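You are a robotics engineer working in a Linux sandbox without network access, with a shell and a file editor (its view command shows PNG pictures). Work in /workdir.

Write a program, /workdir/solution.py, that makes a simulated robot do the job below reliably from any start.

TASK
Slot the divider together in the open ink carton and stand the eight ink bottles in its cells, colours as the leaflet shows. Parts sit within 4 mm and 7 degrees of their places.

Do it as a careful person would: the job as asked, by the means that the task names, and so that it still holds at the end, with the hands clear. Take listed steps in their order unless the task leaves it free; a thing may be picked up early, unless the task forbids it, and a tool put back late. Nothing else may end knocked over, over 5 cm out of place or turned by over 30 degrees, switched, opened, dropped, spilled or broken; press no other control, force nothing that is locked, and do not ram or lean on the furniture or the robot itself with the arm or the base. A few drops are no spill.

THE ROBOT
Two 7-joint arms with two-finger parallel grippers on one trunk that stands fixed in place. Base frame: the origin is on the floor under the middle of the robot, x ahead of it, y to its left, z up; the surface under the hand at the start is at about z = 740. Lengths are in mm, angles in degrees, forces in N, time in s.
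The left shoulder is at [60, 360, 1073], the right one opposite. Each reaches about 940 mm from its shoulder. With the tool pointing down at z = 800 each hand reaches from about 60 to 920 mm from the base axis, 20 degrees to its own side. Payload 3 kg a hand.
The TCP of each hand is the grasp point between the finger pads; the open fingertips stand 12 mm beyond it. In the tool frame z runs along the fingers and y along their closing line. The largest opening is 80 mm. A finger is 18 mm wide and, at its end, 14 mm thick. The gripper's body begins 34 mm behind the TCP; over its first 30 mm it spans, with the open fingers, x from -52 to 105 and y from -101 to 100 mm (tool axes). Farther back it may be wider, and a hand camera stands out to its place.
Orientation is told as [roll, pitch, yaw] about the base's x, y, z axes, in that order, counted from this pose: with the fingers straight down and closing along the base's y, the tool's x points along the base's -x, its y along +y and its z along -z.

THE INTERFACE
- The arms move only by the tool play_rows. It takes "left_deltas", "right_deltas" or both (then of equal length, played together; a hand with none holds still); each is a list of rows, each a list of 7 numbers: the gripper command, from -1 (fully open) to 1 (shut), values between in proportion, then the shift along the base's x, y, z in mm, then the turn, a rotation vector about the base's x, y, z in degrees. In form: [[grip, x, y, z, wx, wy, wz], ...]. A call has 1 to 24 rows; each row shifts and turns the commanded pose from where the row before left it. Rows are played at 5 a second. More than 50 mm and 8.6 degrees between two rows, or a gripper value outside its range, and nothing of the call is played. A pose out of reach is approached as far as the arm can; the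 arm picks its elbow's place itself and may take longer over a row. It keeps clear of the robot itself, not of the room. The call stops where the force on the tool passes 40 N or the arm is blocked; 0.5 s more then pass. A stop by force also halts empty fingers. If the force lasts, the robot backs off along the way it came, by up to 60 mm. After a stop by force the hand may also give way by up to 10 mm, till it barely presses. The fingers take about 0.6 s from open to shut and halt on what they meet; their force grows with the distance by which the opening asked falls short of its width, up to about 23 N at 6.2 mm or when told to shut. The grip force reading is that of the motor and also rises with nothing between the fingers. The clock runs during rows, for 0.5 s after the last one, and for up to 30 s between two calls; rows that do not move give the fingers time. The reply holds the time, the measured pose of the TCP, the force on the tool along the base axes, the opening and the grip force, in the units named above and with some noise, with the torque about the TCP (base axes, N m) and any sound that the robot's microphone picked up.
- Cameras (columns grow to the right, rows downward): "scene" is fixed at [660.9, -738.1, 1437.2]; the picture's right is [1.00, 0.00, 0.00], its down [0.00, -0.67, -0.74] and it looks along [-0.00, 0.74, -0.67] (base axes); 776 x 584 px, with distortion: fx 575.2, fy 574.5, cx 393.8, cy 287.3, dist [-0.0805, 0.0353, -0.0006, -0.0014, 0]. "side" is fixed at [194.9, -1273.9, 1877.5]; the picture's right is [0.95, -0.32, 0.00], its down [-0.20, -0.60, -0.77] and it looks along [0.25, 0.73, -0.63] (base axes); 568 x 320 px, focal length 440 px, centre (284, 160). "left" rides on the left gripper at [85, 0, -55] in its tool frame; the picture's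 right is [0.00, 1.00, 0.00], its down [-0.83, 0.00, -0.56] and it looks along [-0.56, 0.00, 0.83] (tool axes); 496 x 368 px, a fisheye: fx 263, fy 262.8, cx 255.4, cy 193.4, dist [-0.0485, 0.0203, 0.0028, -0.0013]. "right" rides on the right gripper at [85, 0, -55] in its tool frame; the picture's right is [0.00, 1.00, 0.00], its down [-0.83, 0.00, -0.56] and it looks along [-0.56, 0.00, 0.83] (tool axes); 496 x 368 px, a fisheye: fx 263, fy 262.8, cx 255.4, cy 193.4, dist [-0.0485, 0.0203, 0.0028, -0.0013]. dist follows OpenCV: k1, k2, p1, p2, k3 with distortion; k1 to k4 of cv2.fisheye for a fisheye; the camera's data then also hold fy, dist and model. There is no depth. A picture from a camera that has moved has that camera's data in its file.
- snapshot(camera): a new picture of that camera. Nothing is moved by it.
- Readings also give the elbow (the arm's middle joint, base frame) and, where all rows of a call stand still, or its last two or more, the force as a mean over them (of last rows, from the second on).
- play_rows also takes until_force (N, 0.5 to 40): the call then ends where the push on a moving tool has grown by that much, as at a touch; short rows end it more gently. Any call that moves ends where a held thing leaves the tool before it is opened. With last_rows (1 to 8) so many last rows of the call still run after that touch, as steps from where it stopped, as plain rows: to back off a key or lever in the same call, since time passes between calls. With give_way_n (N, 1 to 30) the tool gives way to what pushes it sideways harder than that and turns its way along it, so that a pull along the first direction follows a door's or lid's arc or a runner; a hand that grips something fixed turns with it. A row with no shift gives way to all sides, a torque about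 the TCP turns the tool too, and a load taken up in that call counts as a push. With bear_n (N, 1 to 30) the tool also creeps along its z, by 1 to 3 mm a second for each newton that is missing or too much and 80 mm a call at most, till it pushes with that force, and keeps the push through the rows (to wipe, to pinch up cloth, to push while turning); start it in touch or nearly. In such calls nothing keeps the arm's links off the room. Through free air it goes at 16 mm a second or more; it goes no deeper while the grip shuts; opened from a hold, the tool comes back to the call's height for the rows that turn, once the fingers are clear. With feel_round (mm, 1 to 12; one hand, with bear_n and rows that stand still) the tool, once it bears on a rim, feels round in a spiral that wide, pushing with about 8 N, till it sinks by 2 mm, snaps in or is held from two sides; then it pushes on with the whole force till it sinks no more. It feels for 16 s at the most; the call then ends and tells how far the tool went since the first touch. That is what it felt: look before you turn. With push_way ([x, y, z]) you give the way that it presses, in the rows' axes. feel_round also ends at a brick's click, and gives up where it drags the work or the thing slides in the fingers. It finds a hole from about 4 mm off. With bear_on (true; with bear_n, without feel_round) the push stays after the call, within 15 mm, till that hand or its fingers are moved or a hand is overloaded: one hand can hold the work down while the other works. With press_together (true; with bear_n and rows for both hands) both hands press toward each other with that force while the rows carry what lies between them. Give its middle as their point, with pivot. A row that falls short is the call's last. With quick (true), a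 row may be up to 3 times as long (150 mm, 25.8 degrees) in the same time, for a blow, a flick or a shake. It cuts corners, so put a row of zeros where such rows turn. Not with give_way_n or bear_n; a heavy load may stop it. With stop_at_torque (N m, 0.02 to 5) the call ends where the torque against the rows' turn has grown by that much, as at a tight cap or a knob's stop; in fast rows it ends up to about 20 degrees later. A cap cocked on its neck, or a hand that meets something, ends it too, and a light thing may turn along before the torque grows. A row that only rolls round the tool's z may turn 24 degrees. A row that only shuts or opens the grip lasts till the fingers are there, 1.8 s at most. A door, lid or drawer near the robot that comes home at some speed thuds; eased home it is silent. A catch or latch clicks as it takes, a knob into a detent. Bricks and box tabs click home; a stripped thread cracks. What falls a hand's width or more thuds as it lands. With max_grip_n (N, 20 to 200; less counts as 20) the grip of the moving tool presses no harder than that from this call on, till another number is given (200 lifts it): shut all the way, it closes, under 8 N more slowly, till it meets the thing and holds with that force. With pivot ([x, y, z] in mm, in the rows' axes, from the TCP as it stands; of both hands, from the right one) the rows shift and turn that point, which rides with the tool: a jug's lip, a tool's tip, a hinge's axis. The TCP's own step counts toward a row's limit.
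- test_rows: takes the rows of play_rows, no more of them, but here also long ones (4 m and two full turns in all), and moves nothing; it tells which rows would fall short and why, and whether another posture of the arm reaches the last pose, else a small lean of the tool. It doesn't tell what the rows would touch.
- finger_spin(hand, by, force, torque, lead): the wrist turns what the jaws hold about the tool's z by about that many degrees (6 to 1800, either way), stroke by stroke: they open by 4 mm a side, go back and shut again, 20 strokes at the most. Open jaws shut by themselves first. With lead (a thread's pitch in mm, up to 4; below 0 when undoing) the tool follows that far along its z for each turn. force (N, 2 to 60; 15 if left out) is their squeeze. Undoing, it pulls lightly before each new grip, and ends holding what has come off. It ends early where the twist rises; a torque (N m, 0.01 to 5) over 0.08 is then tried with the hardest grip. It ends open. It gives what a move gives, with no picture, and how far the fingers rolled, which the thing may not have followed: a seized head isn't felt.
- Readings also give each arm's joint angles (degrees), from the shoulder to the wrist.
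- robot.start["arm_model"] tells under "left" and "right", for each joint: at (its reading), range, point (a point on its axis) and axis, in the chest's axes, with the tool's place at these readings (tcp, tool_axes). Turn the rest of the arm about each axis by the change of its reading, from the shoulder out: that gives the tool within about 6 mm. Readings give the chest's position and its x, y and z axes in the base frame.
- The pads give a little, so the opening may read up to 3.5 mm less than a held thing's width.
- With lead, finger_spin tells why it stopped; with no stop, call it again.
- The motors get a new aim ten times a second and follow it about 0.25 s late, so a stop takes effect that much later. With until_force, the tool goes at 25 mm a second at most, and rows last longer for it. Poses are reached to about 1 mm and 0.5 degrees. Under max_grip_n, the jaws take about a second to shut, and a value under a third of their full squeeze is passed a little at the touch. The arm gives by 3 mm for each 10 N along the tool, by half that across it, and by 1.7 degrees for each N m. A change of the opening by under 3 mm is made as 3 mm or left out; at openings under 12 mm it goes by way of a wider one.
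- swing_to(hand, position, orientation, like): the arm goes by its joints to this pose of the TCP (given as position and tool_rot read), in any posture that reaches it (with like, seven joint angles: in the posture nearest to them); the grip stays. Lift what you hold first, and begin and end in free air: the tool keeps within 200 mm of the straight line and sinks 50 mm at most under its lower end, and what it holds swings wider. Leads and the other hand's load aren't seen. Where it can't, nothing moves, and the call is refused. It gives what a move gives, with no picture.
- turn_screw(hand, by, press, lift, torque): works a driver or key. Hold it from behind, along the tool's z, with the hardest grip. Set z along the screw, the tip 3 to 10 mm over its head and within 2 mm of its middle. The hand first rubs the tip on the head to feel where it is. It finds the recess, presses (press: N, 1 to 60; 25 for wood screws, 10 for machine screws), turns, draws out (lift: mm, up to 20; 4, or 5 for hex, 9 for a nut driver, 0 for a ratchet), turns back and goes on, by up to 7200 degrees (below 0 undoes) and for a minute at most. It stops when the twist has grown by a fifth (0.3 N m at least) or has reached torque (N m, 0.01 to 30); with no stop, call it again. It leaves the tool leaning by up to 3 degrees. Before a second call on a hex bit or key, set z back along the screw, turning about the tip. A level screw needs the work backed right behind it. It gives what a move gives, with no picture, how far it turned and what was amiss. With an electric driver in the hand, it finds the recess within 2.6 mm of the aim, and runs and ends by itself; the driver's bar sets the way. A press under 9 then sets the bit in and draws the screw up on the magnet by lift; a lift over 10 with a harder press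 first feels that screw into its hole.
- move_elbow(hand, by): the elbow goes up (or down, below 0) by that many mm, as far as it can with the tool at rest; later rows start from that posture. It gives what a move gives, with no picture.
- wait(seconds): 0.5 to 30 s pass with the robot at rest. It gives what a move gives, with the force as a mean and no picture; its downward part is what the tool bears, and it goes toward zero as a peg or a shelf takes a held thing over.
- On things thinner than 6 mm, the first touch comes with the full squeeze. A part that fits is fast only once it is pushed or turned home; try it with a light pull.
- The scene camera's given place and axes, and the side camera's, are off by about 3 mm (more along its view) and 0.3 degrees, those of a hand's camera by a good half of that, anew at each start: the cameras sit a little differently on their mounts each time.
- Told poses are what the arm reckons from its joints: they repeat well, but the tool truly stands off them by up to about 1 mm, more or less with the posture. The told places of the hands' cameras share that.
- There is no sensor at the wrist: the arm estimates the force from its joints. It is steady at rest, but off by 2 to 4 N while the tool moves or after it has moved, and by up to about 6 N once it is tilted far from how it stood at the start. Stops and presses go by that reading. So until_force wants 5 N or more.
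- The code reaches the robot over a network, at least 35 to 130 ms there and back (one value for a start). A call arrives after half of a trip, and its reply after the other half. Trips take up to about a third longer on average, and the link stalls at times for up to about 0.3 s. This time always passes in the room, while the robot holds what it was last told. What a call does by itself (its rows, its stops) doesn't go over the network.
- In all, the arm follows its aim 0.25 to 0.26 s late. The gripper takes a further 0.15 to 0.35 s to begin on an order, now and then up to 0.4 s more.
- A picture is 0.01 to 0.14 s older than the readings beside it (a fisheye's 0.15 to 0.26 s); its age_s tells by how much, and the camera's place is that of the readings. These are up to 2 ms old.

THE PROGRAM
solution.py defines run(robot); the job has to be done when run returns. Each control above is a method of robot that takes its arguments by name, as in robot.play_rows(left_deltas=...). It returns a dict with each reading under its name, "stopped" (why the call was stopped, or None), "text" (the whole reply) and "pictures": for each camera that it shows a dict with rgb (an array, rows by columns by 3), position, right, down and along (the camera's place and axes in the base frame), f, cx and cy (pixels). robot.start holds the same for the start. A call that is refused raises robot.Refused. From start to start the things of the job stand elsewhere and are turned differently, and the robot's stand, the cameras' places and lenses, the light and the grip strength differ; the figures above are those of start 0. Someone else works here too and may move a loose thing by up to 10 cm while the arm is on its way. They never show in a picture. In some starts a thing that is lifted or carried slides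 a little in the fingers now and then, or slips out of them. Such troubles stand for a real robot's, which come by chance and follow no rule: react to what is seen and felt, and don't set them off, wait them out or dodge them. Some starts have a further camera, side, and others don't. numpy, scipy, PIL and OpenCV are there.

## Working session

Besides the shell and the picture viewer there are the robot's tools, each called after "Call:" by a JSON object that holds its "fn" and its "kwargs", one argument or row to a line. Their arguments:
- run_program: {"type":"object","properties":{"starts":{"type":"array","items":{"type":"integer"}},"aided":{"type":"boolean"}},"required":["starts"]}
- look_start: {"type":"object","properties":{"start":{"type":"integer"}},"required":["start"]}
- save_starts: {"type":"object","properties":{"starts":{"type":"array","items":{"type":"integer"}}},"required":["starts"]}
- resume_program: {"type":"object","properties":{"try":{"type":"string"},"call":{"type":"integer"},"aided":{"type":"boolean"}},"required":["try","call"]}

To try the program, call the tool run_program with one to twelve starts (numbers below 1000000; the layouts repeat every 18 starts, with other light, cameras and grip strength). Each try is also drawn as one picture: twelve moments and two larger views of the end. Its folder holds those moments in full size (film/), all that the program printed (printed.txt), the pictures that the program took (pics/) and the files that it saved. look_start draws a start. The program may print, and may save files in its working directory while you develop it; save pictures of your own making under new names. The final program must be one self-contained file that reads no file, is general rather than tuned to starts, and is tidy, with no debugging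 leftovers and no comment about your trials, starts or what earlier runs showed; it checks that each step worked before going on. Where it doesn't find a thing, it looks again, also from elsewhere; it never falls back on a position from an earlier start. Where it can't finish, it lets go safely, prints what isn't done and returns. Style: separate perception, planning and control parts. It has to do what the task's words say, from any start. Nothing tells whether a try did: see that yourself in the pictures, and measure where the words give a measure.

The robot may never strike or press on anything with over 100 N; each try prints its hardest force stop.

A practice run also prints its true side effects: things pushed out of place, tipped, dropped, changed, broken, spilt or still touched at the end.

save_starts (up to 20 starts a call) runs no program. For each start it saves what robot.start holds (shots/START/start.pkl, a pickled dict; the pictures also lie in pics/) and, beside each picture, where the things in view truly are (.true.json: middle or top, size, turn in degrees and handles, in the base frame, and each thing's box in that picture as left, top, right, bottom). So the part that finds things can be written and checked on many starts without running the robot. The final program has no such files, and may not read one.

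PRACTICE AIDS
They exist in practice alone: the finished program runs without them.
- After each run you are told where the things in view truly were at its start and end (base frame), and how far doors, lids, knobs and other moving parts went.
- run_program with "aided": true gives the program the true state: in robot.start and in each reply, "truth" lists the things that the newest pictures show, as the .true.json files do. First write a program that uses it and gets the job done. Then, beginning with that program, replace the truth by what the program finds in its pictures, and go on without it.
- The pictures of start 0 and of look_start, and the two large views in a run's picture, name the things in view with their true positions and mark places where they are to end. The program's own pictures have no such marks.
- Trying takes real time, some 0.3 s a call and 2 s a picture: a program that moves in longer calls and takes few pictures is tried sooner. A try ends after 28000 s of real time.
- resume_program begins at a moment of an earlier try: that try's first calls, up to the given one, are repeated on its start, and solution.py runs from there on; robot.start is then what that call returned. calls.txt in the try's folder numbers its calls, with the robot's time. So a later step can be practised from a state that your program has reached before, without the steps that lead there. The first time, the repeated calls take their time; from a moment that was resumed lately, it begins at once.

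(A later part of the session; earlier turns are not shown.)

```bash
cd /workdir; wc -l src/*; cat tmp/mk.sh; ls runs 2>/dev/null | tail -3; ls
```

```text
  111 src/a_head.py
  299 src/b_world.py
  248 src/c_vision.py
  386 src/d_search.py
  377 src/e_plan.py
  111 src/f_arm.py
  442 src/g_job.py
 1974 total
#!/bin/sh
# mk.sh [extra files...] : builds solution.py
cd /workdir; cat src/[a-z]_*.py "$@" > solution.py; python3 -c "import ast;ast.parse(open('solution.py').read())"; wc -l solution.py
034_start47
034_start48
034_start51
pics
runs
shots
solution.py
src
start0
tmp
```

```bash
cd /workdir; cat src/a_head.py src/b_world.py src/c_vision.py
```

```text
"""Slots the divider together in the ink carton and fills its cells as the leaflet shows.

The parts of this file: the world model, perception, planning, arm control and the job.
Lengths are in mm and angles in degrees, in the base frame unless a name says otherwise.
"""
import itertools
import math
from collections import Counter
from dataclasses import dataclass, replace
from functools import cached_property, lru_cache

import cv2
import numpy as np
from scipy import ndimage
from scipy.spatial.transform import Rotation

# ============================================================================================
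# World model: the measures of the things, their shapes and where they are believed to be
# ============================================================================================

TABLE = 739.0
CARTON_LONG, CARTON_WIDE, CARTON_HIGH, WALL, CELL = 165.0, 85.0, 54.0, 4.0, 40.0
STRIP_LENGTH = {'long': 156.0, 'short': 76.0}
STRIP_HIGH, STRIP_THICK, SLOT_MOUTH, CHAMFER = 48.0, 3.0, 7.6, (3.0, 6.0)
RACK_WIDE, RACK_LONG, RACK_HIGH, RACK_FLOOR = 110.0, 186.0, 22.0, 8.0
RIDGE_WIDE, GROOVE_WIDE, GROOVES = 8.5, 5.0, (-75.0, -25.0, 25.0, 75.0)
BOTTLE_HIGH, BOTTLE_RADIUS, CAP_RADIUS = 86.0, 17.0, 12.0
LABEL_FROM, LABEL_TO, SHOULDER_FROM, CAP_FROM = 11.2, 39.0, 57.0, 68.0
SHEET_WIDE, SHEET_LONG, SHEET_LEAN, STAND_DEEP = 420.0, 303.0, 30.0, 193.0
X, Y, UP = np.eye(3)


class Trouble(Exception):
    """Something is not as expected; the job goes on after a new look round."""


class NotSeen(Trouble):
    def __init__(self, what):
        super().__init__(f'cannot see {what}')


class NoWay(Trouble):
    """A planned move cannot be made; the job goes on with another plan."""

    def __init__(self, hand):
        super().__init__(f'no clear way found for the {hand} arm')


def unit(degrees):
    return np.array([math.cos(math.radians(degrees)), math.sin(math.radians(degrees)), 0.0])


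def heading(vector):
    return math.degrees(math.atan2(vector[1], vector[0]))


def wrap(degrees, period=360.0):
    return (degrees + period / 2) % period - period / 2


def turn(rotation_vector):
    return Rotation.from_rotvec(np.radians(rotation_vector)).as_matrix()


def length(vectors):
    return np.linalg.norm(vectors, axis=-1)


def normalised(vectors):
    return vectors / (length(vectors)[..., None] + 1e-9)


TOOL_DOWN = np.diag([-1.0, 1.0, -1.0])


@dataclass(frozen=True)
class Pose:
    """A pose of the tool. With a positive pitch its camera is higher and looks more steeply down."""
    position: np.ndarray
    yaw: float
    pitch: float = 0.0
    roll: float = 0.0

    @classmethod
    def of(cls, position, axes):
        return cls(position, *Rotation.from_matrix(axes @ TOOL_DOWN).as_euler('ZYX', degrees=True))

    @property
    def angles(self):
        return np.array([self.yaw, self.pitch, self.roll])

    @cached_property
    def axes(self):
        return Rotation.from_euler('ZYX', self.angles, degrees=True).as_matrix() @ TOOL_DOWN

    @property
    def lean(self):
        return math.degrees(math.acos(min(1.0, -self.axes[2, 2])))

    def shifted(self, by):
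        return replace(self, position=self.position + by)

    def at_height(self, z):
        return self.shifted((z - self.position[2]) * UP)

    def drawn_back(self, by):
        return self.shifted(-by * self.axes[:, 2])

    def towards(self, other, share):
        return Pose(self.position + share * (other.position - self.position),
                    *self.angles + share * (other.angles - self.angles))


def box(low, high, rounding=0.0):
    """A solid: its middle, its half sizes and the radius of its upright edges."""
    low, high = np.array(low, float), np.array(high, float)
    return np.r_[(low + high) / 2, (high - low) / 2, rounding]


def block(long, wide, bottom, top, y=0.0):
    return box((-long / 2, y - wide / 2, bottom), (long / 2, y + wide / 2, top))


def cylinder(radius, bottom, top):
    return box((-radius, -radius, bottom), (radius, radius, top), radius)


def solid_distance(solid, points):
    """Signed distance of points from a solid, both in the same frame."""
    rounding = solid[6]
    over = np.abs(points - solid[:3]) - solid[3:6]
    a, b = over[..., 0] + rounding, over[..., 1] + rounding
    side = np.hypot(np.maximum(a, 0), np.maximum(b, 0)) + np.minimum(np.maximum(a, b), 0) - rounding
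    end = over[..., 2]
    return np.hypot(np.maximum(side, 0), np.maximum(end, 0)) + np.minimum(np.maximum(side, end), 0)


def line(start, end, step):
    """Samples along an edge, each a point followed by the edge's direction."""
    start, end = np.array(start, float), np.array(end, float)
    count = max(3, round(length(end - start) / step))
    points = start + np.outer((np.arange(count) + 0.5) / count, end - start)
    return np.hstack([points, np.tile(normalised(end - start), (count, 1))])


def circle(radius, z, count=32):
    spokes = np.array([unit(360 * i / count) for i in range(count)])
    return np.hstack([radius * spokes + z * UP, np.cross(UP, spokes)])


CORNERS = np.array(list(itertools.product((-1, 1), repeat=3)))


def box_edges(solid, step):
    return np.vstack([line(solid[:3] + solid[3:6] * a, solid[:3] + solid[3:6] * b, step)
                      for a, b in itertools.combinations(CORNERS, 2) if a @ b == 1])


@dataclass(frozen=True)
class Shape:
    """The solids and the sharp edges of a kind of thing, about the middle of its foot."""
    solids: list
    edges: np.ndarray
    round_parts: tuple = ()

    def outline(self, eye):
        """The sharp edges and the contours of the round parts, as seen from eye."""
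        contours = []
        for radius, bottom, top in self.round_parts:
            spread = math.degrees(math.acos(min(1.0, radius / max(1.0, length(eye[:2])))))
            for sign in (-1, 1):
                foot = radius * unit(heading(eye) + sign * spread)
                contours.append(line(foot + bottom * UP, foot + top * UP, 3))
        return np.vstack([self.edges, *contours])


def carton_shape():
    long, wide = CARTON_LONG / 2, CARTON_WIDE / 2
    solids = [block(CARTON_LONG, CARTON_WIDE, 0, WALL)]
    for sign in (-1, 1):
        solids.append(block(CARTON_LONG, WALL, 0, CARTON_HIGH, sign * (wide - WALL / 2)))
        solids.append(box((sign * (long - WALL / 2) - WALL / 2, -wide, 0),
                          (sign * (long - WALL / 2) + WALL / 2, wide, CARTON_HIGH)))
    hollow = box_edges(block(CARTON_LONG - 2 * WALL, CARTON_WIDE - 2 * WALL, WALL, CARTON_HIGH), 4)
    outside = box_edges(block(CARTON_LONG, CARTON_WIDE, 0, CARTON_HIGH), 4)
    return Shape(solids, np.vstack([outside, hollow[hollow[:, 2] == CARTON_HIGH]]))


def rack_shape():
    solids = [block(RACK_WIDE, RACK_LONG, 0, RACK_FLOOR)]
    solids += [block(RACK_WIDE, RIDGE_WIDE, RACK_FLOOR, RACK_HIGH,
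                     groove + sign * (GROOVE_WIDE + RIDGE_WIDE) / 2)
               for groove in GROOVES for sign in (-1, 1)]
    return Shape(solids, np.vstack([box_edges(solids[0], 5)] + [box_edges(s, 12) for s in solids[1:]]))


def strip_shape(kind):
    end, half = STRIP_LENGTH[kind] / 2, STRIP_THICK / 2
    mouths = [slot + side * SLOT_MOUTH / 2 for slot in (-CELL, 0, CELL) for side in (-1, 1)]
    top = [(x, STRIP_HIGH) for x in (-end, *(mouths if kind == 'long' else ()), end)]
    rest = [top[-1], (end, CHAMFER[1]), (end - CHAMFER[0], 0), (CHAMFER[0] - end, 0), (-end, CHAMFER[1]), top[0]]
    sides = [*zip(top[::2], top[1::2]), *zip(rest, rest[1:])]
    edges = [line((a[0], y, a[1]), (b[0], y, b[1]), 4) for a, b in sides for y in (-half, half)]
    edges += [line((x, -0.8, z), (x, 0.8, z), 0.4) for x, z in top + rest[1:-1]]
    return Shape([block(2 * end, STRIP_THICK, 0, STRIP_HIGH)], np.vstack(edges))


def bottle_shape():
    solids = [cylinder(BOTTLE_RADIUS, 0, SHOULDER_FROM + 2), cylinder(CAP_RADIUS, 0, BOTTLE_HIGH)]
    rings = [circle(BOTTLE_RADIUS, z) for z in (3, LABEL_FROM, LABEL_TO)]
    return Shape(solids, np.vstack([*rings, circle(CAP_RADIUS - 0.2, BOTTLE_HIGH - 0.2)]),
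                 ((BOTTLE_RADIUS, 4, SHOULDER_FROM - 2), (CAP_RADIUS, CAP_FROM, BOTTLE_HIGH)))


def leaflet_shape():
    edges = box_edges(box((-SHEET_WIDE / 2, 0, 0), (SHEET_WIDE / 2, 1, SHEET_LONG)), 8)
    stand = box((-SHEET_WIDE / 2, 0, 0), (SHEET_WIDE / 2, STAND_DEEP, SHEET_LONG))
    return Shape([stand], edges[edges[:, 1] == 0])


SHAPES = {'carton': carton_shape(), 'rack': rack_shape(), 'bottle': bottle_shape(),
          'long': strip_shape('long'), 'short': strip_shape('short'), 'leaflet': leaflet_shape()}


FINGER = [box((-9, 0, -5), (9, 14, 11)), box((-10, 8, -18), (10, 21, -5)), box((-11, 12, -34), (11, 26, -18))]
HAND = [box((-21, -101, -60), (21, 101, -34)), box((-32, -104, -112), (32, 104, -60)),
        box((-54, -20, -84), (-26, 20, -43)), box((72, -15, -84), (112, 15, -48)),
        box((21, -15, -100), (112, 15, -70)), cylinder(70, -260, -112)]


def fingers(opening):
    return [(solid + np.r_[0, opening / 2, np.zeros(5)]) * (1, sign, 1, 1, 1, 1, 1)
            for solid in FINGER for sign in (-1, 1)]


@lru_cache
def gripper_shape(opening):
    edges = [box_edges(solid, 5) for solid in fingers(opening)] + [box_edges(solid, 14) for solid in HAND[:-1]]
    return Shape(fingers(opening) + HAND, np.vstack(edges + [circle(70, z, 16) for z in (-112, -185, -260)]))


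def part_name(kind, colour):
    return f'{colour} bottle' if kind == 'bottle' else f'{kind} strip'


@dataclass(eq=False)
class Thing:
    kind: str
    position: np.ndarray
    axes: np.ndarray
    colour: str = 'card'
    opening: float = 0.0

    @property
    def shape(self):
        return gripper_shape(round(self.opening)) if self.kind == 'gripper' else SHAPES[self.kind]

    @property
    def name(self):
        return part_name(self.kind, self.colour) if self.kind in ('bottle', *STRIP_LENGTH) else self.kind

    @property
    def yaw(self):
        return heading(self.axes[:, 0])

    @property
    def upright(self):
        return self.axes[2, 2] > 0.9

    @property
    def middle(self):
        return self.to_base((BOTTLE_HIGH if self.kind == 'bottle' else STRIP_HIGH) / 2 * UP)

    @cached_property
    def points(self):
        return self.to_base(self.shape.edges[:, :3])

    @cached_property
    def bounds(self):
        return self.points.min(0), self.points.max(0)

    def to_base(self, points):
        return np.asarray(points) @ self.axes.T + self.position

    def to_own(self, points):
        return (points - self.position) @ self.axes

    def seen_from(self, frame):
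        """This thing in the axes of frame, which is a pose or another thing."""
        return replace(self, position=(self.position - frame.position) @ frame.axes, axes=frame.axes.T @ self.axes)

    def riding_on(self, frame):
        """The reverse of seen_from."""
        return replace(self, position=frame.position + frame.axes @ self.position, axes=frame.axes @ self.axes)

    def following(self, old, new):
        """This thing after the one that it rests on has gone from old to new."""
        return self.seen_from(old).riding_on(new)

    def gap(self, other, enough=40.0):
        """The distance between two things, told exactly only below enough."""
        gap = enough
        for a, b in ((self, other), (other, self)):
            low, high = a.bounds
            near = b.points[((b.points > low - gap) & (b.points < high + gap)).all(1)]
            if len(near):
                gap = min(gap, a.distance(near).min())
        return gap

    def overlaps(self, other):
        return self.gap(other) < -3 or length(self.middle - other.middle) < 3

    def distance(self, points):
        own = self.to_own(points)
        return np.min([solid_distance(solid, own) for solid in self.shape.solids], axis=0)

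    def hides(self, points, eye):
        """Tells for each point whether this thing lies between it and eye."""
        starts = self.to_own(points)
        rays = self.to_own(eye) - starts + 1e-9
        hidden = np.zeros(len(points), bool)
        for solid in self.shape.solids:
            a, b = (solid[:3] - solid[3:6] - starts) / rays, (solid[:3] + solid[3:6] - starts) / rays
            enters, leaves = np.minimum(a, b).max(1).clip(0, 1), np.maximum(a, b).min(1).clip(0, 1)
            hit = np.flatnonzero(leaves > enters)
            if len(hit):
                along = np.linspace(enters[hit], leaves[hit], 7)[1:-1, :, None]
                hidden[hit] |= solid_distance(solid, starts[hit] + along * rays[hit]).min(0) < -0.25
        return hidden


def resting(kind, colour, spot, yaw, lying=False):
    """A thing on the table. A lying one has its middle over spot and its top toward yaw + 90."""
    foot, axes = np.array([spot[0], spot[1], TABLE]), turn(yaw * UP)
    if kind == 'leaflet':
        axes = axes @ turn(-SHEET_LEAN * X)
    elif lying:
        high, thick = (BOTTLE_HIGH, 2 * BOTTLE_RADIUS) if kind == 'bottle' else (STRIP_HIGH, STRIP_THICK)
        axes = axes @ turn(-90 * X)
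        foot += thick / 2 * UP - high / 2 * axes[:, 2]
    return Thing(kind, foot, axes, colour)


@dataclass(eq=False)
class Place:
    """A place in the carton. The leaflet's steps are done in the order of their numbers."""
    step: int
    part: Thing
    filled: bool = False

    def suits(self, thing):
        return (thing.kind, thing.colour) == (self.part.kind, self.part.colour)


def places_for(rows):
    """The places of all parts, from the colours of the carton's back row and front row."""
    places = [Place(1, Thing('long', WALL * UP, np.eye(3)))]
    places += [Place(3 if x else 2, Thing('short', np.array([x, 0, WALL]), turn(90 * UP))) for x in (0, -CELL, CELL)]
    for step, y, row in zip((4, 5), (CELL / 2, -CELL / 2), rows):
        places += [Place(step, Thing('bottle', np.array([(column - 1.5) * CELL, y, WALL]), np.eye(3), colour))
                   for column, colour in enumerate(row)]
    return places


class World:
    def __init__(self):
        self.carton = self.rack = self.leaflet = self.wall = None
        self.places = []
        self.loose = []
        self.free_table = []

    def seat(self, place):
        return place.part.riding_on(self.carton)

    def open_places(self):
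        return [place for place in self.places if not place.filled]

    def has_seated(self, kind):
        return any(place.filled and place.part.kind == kind for place in self.places)

    def missing(self, held):
        """The kinds and colours of the parts that the open places need and that are nowhere known."""
        return (Counter((place.part.kind, place.part.colour) for place in self.open_places())
                - Counter((thing.kind, thing.colour) for thing in (*self.loose, *held)))

    def add_found(self, found, held):
        """Of these things with their supports, adds the surest ones that are missing and have room."""
        for thing, _ in sorted(found, key=lambda pair: -pair[1]):
            if self.missing(held)[thing.kind, thing.colour] and not any(map(thing.overlaps, self.things())):
                self.loose.append(thing)

    def things(self, but=None):
        seated = [self.seat(place) for place in self.places if place.filled]
        return [thing for thing in (self.carton, self.rack, self.leaflet, *self.loose, *seated)
                if thing and thing is not but]

    def grooves(self, kind):
        """A strip of this kind in each groove of the rack."""
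        return [Thing(kind, np.array([0, y, RACK_FLOOR]), np.eye(3)).riding_on(self.rack) for y in GROOVES]

    def in_rack(self, thing):
        x, y, z = self.rack.to_own(thing.position)
        return (thing.kind != 'bottle' and abs(thing.axes[:, 0] @ self.rack.axes[:, 0]) > 0.999 and thing.upright
                and abs(x) < RACK_WIDE / 2 and abs(y) < RACK_LONG / 2 and z < RACK_FLOOR + 3)

    def is_ready(self, thing):
        """Tells whether a part stands so that it can go straight to its place."""
        if thing.kind == 'bottle':
            return thing.upright and thing.position[2] < TABLE + 2
        return self.in_rack(thing)


# ============================================================================================
# Perception: colours and edges in the hand cameras' pictures
# ============================================================================================

# Mean and spread of log(red / green), log(blue / green) and log brightness, less the table's.
COLOURS = [
    ('table', (0.0, 0.0, -0.05), (0.06, 0.05, 0.45)),
    ('red', (1.25, -0.06, -0.55), (0.22, 0.09, 0.55)),
    ('green', (-0.36, -0.42, -0.6), (0.2, 0.1, 0.55)),
    ('blue', (0.0, 0.58, -0.55), (0.16, 0.13, 0.55)),
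    ('black', (0.26, 0.02, -1.1), (0.1, 0.07, 0.45)),
    ('paper', (0.32, -0.1, 0.15), (0.1, 0.08, 0.4)),
    ('brown', (0.58, -0.32, -0.45), (0.12, 0.12, 0.6)),
    ('brown', (0.8, -0.58, -0.45), (0.17, 0.16, 0.7)),
]
# The rack's wood is a pinker brown than the card of the carton and the strips.
PINKNESS, WOOD_FROM = (1.1, 1.0, 0.0), 0.29
WORK_AREA = np.mgrid[300:900:8, -600:600:8, TABLE:TABLE + 1].reshape(3, -1).T
CAMERA_PLACE = np.array([85.0, 0.0, -55.0])
CAMERA_AXES = turn(-34.2 * Y) @ turn(90 * UP)


def sample(image, pixels):
    """The image's values at these pixels; zero outside it."""
    flat = pixels.reshape(-1, pixels.shape[-2], 2).astype(np.float32)
    values = cv2.remap(image, flat, None, cv2.INTER_LINEAR)
    return values.reshape(pixels.shape[:-1] + image.shape[2:])


def filled_hull(shape, pixels):
    """A picture: one within the convex outline of these pixels, zero elsewhere."""
    return cv2.fillConvexPoly(np.zeros(shape, np.float32), cv2.convexHull(pixels.round().astype(np.int32)), 1)


class View:
    """A picture of a hand camera, with the tool's pose and opening when it was taken."""

    def __init__(self, picture, opening, mount_error):
        self.rgb = np.asarray(picture['rgb'], np.float32)
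        self.axes = np.column_stack([picture['right'], picture['down'], picture['along']])
        tool_axes = self.axes @ CAMERA_AXES.T
        self.tool = Thing('gripper', picture['position'] - tool_axes @ CAMERA_PLACE, tool_axes, opening=opening)
        self.eye = picture['position'] + tool_axes @ mount_error
        self.focal = np.array([picture['f'], picture['fy']])
        self.centre = np.array([picture['cx'], picture['cy']])
        self.distortion = [*picture['dist'][::-1], 1.0]

    def project(self, points):
        rays = (points - self.eye) @ self.axes
        off_axis = length(rays[..., :2]) + 1e-9
        angle = np.minimum(np.arctan2(off_axis, rays[..., 2]), 1.5)
        radius = angle * np.polyval(self.distortion, angle ** 2)
        return rays[..., :2] * (radius / off_axis)[..., None] * self.focal + self.centre

    def silhouette(self, points):
        return filled_hull(self.rgb.shape[:2], self.project(points))

    def free_of(self, things):
        """Like free, but also zero on these things."""
        free = self.free
        for thing in things:
            free = free * (1 - cv2.dilate(self.silhouette(thing.points), np.ones((5, 5))))
        return free

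    @cached_property
    def free(self):
        """One where the picture shows the room, zero on the gripper and outside the lens."""
        mask = np.zeros(self.rgb.shape[:2], np.float32)
        mask[2:-2, 2:-2] = 1
        dark, _ = ndimage.label(self.rgb.max(2) < 6)
        rim = np.isin(dark, [n for n in dark[[0, 0, -1, -1], [0, -1, 0, -1]] if n])
        mask[ndimage.binary_dilation(rim, iterations=4)] = 0
        palm = [box((-21, y, -45), (21, y + 20, -34)) for y in range(-110, 110, 20)]
        for solid in fingers(self.tool.opening + 1) + palm:
            mask *= 1 - self.silhouette(self.tool.to_base(solid[:3] + (solid[3:6] + 0.8) * CORNERS))
        return mask

    def table_tint(self, tint):
        """The tint of the bare table, which is cooler than nearly all that stands on it."""
        pixels = self.project(WORK_AREA)
        ground = sample(tint, pixels)[sample(self.free, pixels) > 0.9]
        return np.median(ground[np.abs(ground[:, 0] - np.percentile(ground[:, 0], 25)) < 0.12], axis=0)

    @cached_property
    def shares(self):
        """For each colour name, a picture of how likely each pixel is of that colour."""
        red, green, blue = np.log(cv2.GaussianBlur(self.rgb, (0, 0), 0.8) + 5).transpose(2, 0, 1)
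        tint = np.dstack([red - green, blue - green, (red + green + blue) / 3])
        tint -= self.table_tint(tint)
        odds = {}
        for name, mean, spread in COLOURS:
            misfit = (((tint - np.float32(mean)) / np.float32(spread)) ** 2).sum(2)
            odds[name] = odds.get(name, 0) + np.exp(-misfit / 2)
        total = sum(odds.values()) + 1e-4
        odds['wood'] = odds['brown'] * (0.5 + 8 * (tint @ np.float32(PINKNESS) - WOOD_FROM)).clip(0, 1)
        odds['card'] = odds['brown'] - odds['wood']
        return {name: value / total * self.free for name, value in odds.items()}

    @cached_property
    def gradients(self):
        """Colour gradients along the columns and the rows, relative to the light nearby."""
        smooth = cv2.GaussianBlur(self.rgb, (0, 0), 0.7)
        light = cv2.GaussianBlur(self.rgb.mean(2), (0, 0), 5)[..., None] + 25
        return [cv2.Sobel(smooth, cv2.CV_32F, dx, 1 - dx) / (8 * light) for dx in (1, 0)]


PROFILE_STEP = 0.5
EDGE_CONTRAST = 0.05


@dataclass
class Matches:
    """The edges in the pictures across the outline of a thing, one row for each sample."""
    offsets: np.ndarray
    strength: np.ndarray
    peaks: np.ndarray
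    slopes: np.ndarray


def match_outline(thing, views, motions, pivot, window, others, samples=None):
    """Looks for edges across the thing's outline, as far as the motions in window could take it."""
    found = []
    for view in views:
        own = thing.shape.outline(thing.to_own(view.eye)) if samples is None else samples
        points, directions = thing.to_base(own[:, :3]), own[:, 3:] @ thing.axes.T
        pixels = view.project(points)
        along = view.project(points + directions) - pixels
        seen = length(along) * length(points - view.eye) > 0.2 * view.focal[0]
        if samples is None:
            seen &= sample(view.free, pixels) > 0.5
            for other in (thing, *others):
                seen[seen] = ~other.hides(points[seen], view.eye)
        if seen.any():
            points, pixels, along = points[seen], pixels[seen], normalised(along[seen])
            across = along[:, ::-1] * (1, -1)
            shifts = motions[:, None, :3] + np.cross(np.radians(motions[:, None, 3:]), points - pivot)
            slopes = ((view.project(points + 0.1 * shifts) - pixels) * across).sum(2).T * 10
            found.append((view, pixels, along, across, slopes))
    if not found:
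        return None
    slopes = np.vstack([entry[4] for entry in found])
    reach = min(50, math.ceil(np.percentile(np.abs(slopes) @ window, 90)) + 3)
    offsets = np.arange(-reach, reach + 0.1, PROFILE_STEP)
    profiles = []
    for view, pixels, along, across, _ in found:
        probes = pixels[:, None] + offsets[:, None] * across[:, None]
        gx, gy = (sum(sample(gradient, probes + step * along[:, None]) for step in (-1.5, 0, 1.5)) / 3
                  for gradient in view.gradients)
        crossing, running = (length(gx * way[:, :1, None] + gy * way[:, 1:, None]) for way in (across, along))
        profile = np.maximum(crossing - 0.7 * running, 0)
        profiles.append(profile if samples is not None else profile * sample(view.free, probes))
    profile = np.vstack(profiles)
    before, middle, after = profile[:, :-2], profile[:, 1:-1], profile[:, 2:]
    is_peak = (middle >= before) & (middle > after)
    fraction = (after - before) / (2 * (2 * middle - before - after).clip(1e-6))
    strength = is_peak * middle ** 2 / (middle ** 2 + EDGE_CONTRAST ** 2)
    return Matches(offsets[1:-1], strength, offsets[1:-1] + PROFILE_STEP * fraction.clip(-1, 1), slopes)


def likely_motions(matches, window):
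    """The few motions on a grid over window that lay the outline on the most edges."""
    steps = 6 if np.count_nonzero(window) < 4 else 2
    grid = np.stack(np.meshgrid(*[np.linspace(-size, size, 2 * steps + 1) if size else [0.0]
                                  for size in window], indexing='ij'), -1)
    blur = max(0.7, 0.4 * np.median(length(matches.slopes * window)) / steps)
    strength = ndimage.gaussian_filter1d(matches.strength, blur / PROFILE_STEP, axis=1, mode='constant')
    strength[:, [0, -1]] = 0
    shifts = matches.slopes @ grid.reshape(-1, len(window)).T
    columns = ((shifts - matches.offsets[0]) / PROFILE_STEP).round().astype(int).clip(0, strength.shape[1] - 1)
    score = np.take_along_axis(strength, columns, 1).sum(0).reshape(grid.shape[:-1])
    tops = score == ndimage.maximum_filter(score, 3)
    return grid[tops][np.argsort(-score[tops])[:5]]


def polished(matches, motion, spread):
    """The least-squares motion onto the nearest edges, and how well the samples then lie on them."""
    rows = np.arange(len(matches.slopes))
    for tolerance in (1.8, 1.3, 0.9, 0.9):
        misses = matches.peaks - (matches.slopes @ motion)[:, None]
        pull = matches.strength * np.exp(-0.5 * (misses / tolerance) ** 2)
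        nearest = pull.argmax(1)
        weights, targets = pull[rows, nearest], matches.peaks[rows, nearest]
        normal = matches.slopes.T @ (matches.slopes * weights[:, None]) + np.diag(1 / np.square(spread))
        motion = np.linalg.solve(normal, matches.slopes.T @ (weights * targets))
    return motion, weights.mean()


def moved(thing, twist, pivot):
    rotation = turn(twist[3:])
    return replace(thing, position=pivot + rotation @ (thing.position - pivot) + twist[:3],
                   axes=rotation @ thing.axes)


def shift(direction):
    return np.r_[direction, 0, 0, 0]


def spin(axis):
    return np.r_[0, 0, 0, axis]


def fit(thing, views, freedoms, others=(), pivot=None, samples=None):
    """Moves a thing onto its edges in the views; gives it and the share of its outline found.

    freedoms lists pairs of a motion and how far to search along it.
    """
    motions, window = (np.array(column, float) for column in zip(*freedoms))
    pivot = thing.position if pivot is None else pivot
    support = 0.0
    for share in (1.0, 0.7, 0.0):
        matches = match_outline(thing, views, motions, pivot, share * window, others, samples)
        if matches is None:
            return thing, 0.0
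        motion, support = max((polished(matches, start, np.maximum(window, 1.0))
                               for start in [0 * window, *likely_motions(matches, share * window)]),
                              key=lambda result: result[1])
        twist = motion @ motions
        thing, pivot = moved(thing, twist, pivot), pivot + twist[:3]
    return thing, support


def on_table(thing, by, degrees):
    """The freedoms of a thing that rests on the table."""
    return [(shift(unit(thing.yaw)), by), (shift(unit(thing.yaw + 90)), by), (spin(UP), degrees)]


def any_way(thing, by):
    """The freedoms of a part that may have moved in any way about its middle."""
    shares = (1.5, 1.5, 0) if thing.kind == 'bottle' else (2, 1, 1)
    return ([(shift(axis), by) for axis in thing.axes.T]
            + [(spin(axis), share * by) for axis, share in zip(thing.axes.T, shares)])


def mount_error(views):
    """How far the camera sits off its told place, in tool axes, from where it sees the open pads."""
    errors = []
    for view in views:
        y = view.tool.opening / 2
        pad = np.vstack([line((8.5, y + 9.3, -4), (8.5, y + 9.3, 7), 1),
                         line((7, y + 7.95, -5.1), (-7, y + 7.95, -5.1), 1.2),
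                         line((8.5, y + 3, 10.2), (8.5, y + 9, 10.2), 1)])
        seen, support = fit(view.tool, [view], [(shift(axis), 6) for axis in view.tool.axes.T],
                            samples=np.vstack([pad, pad * (1, -1, 1, 1, -1, 1)]))
        if support > 0.6:
            errors.append(-view.tool.to_own(seen.position))
    return np.median(errors, axis=0) if errors else np.zeros(3)
```

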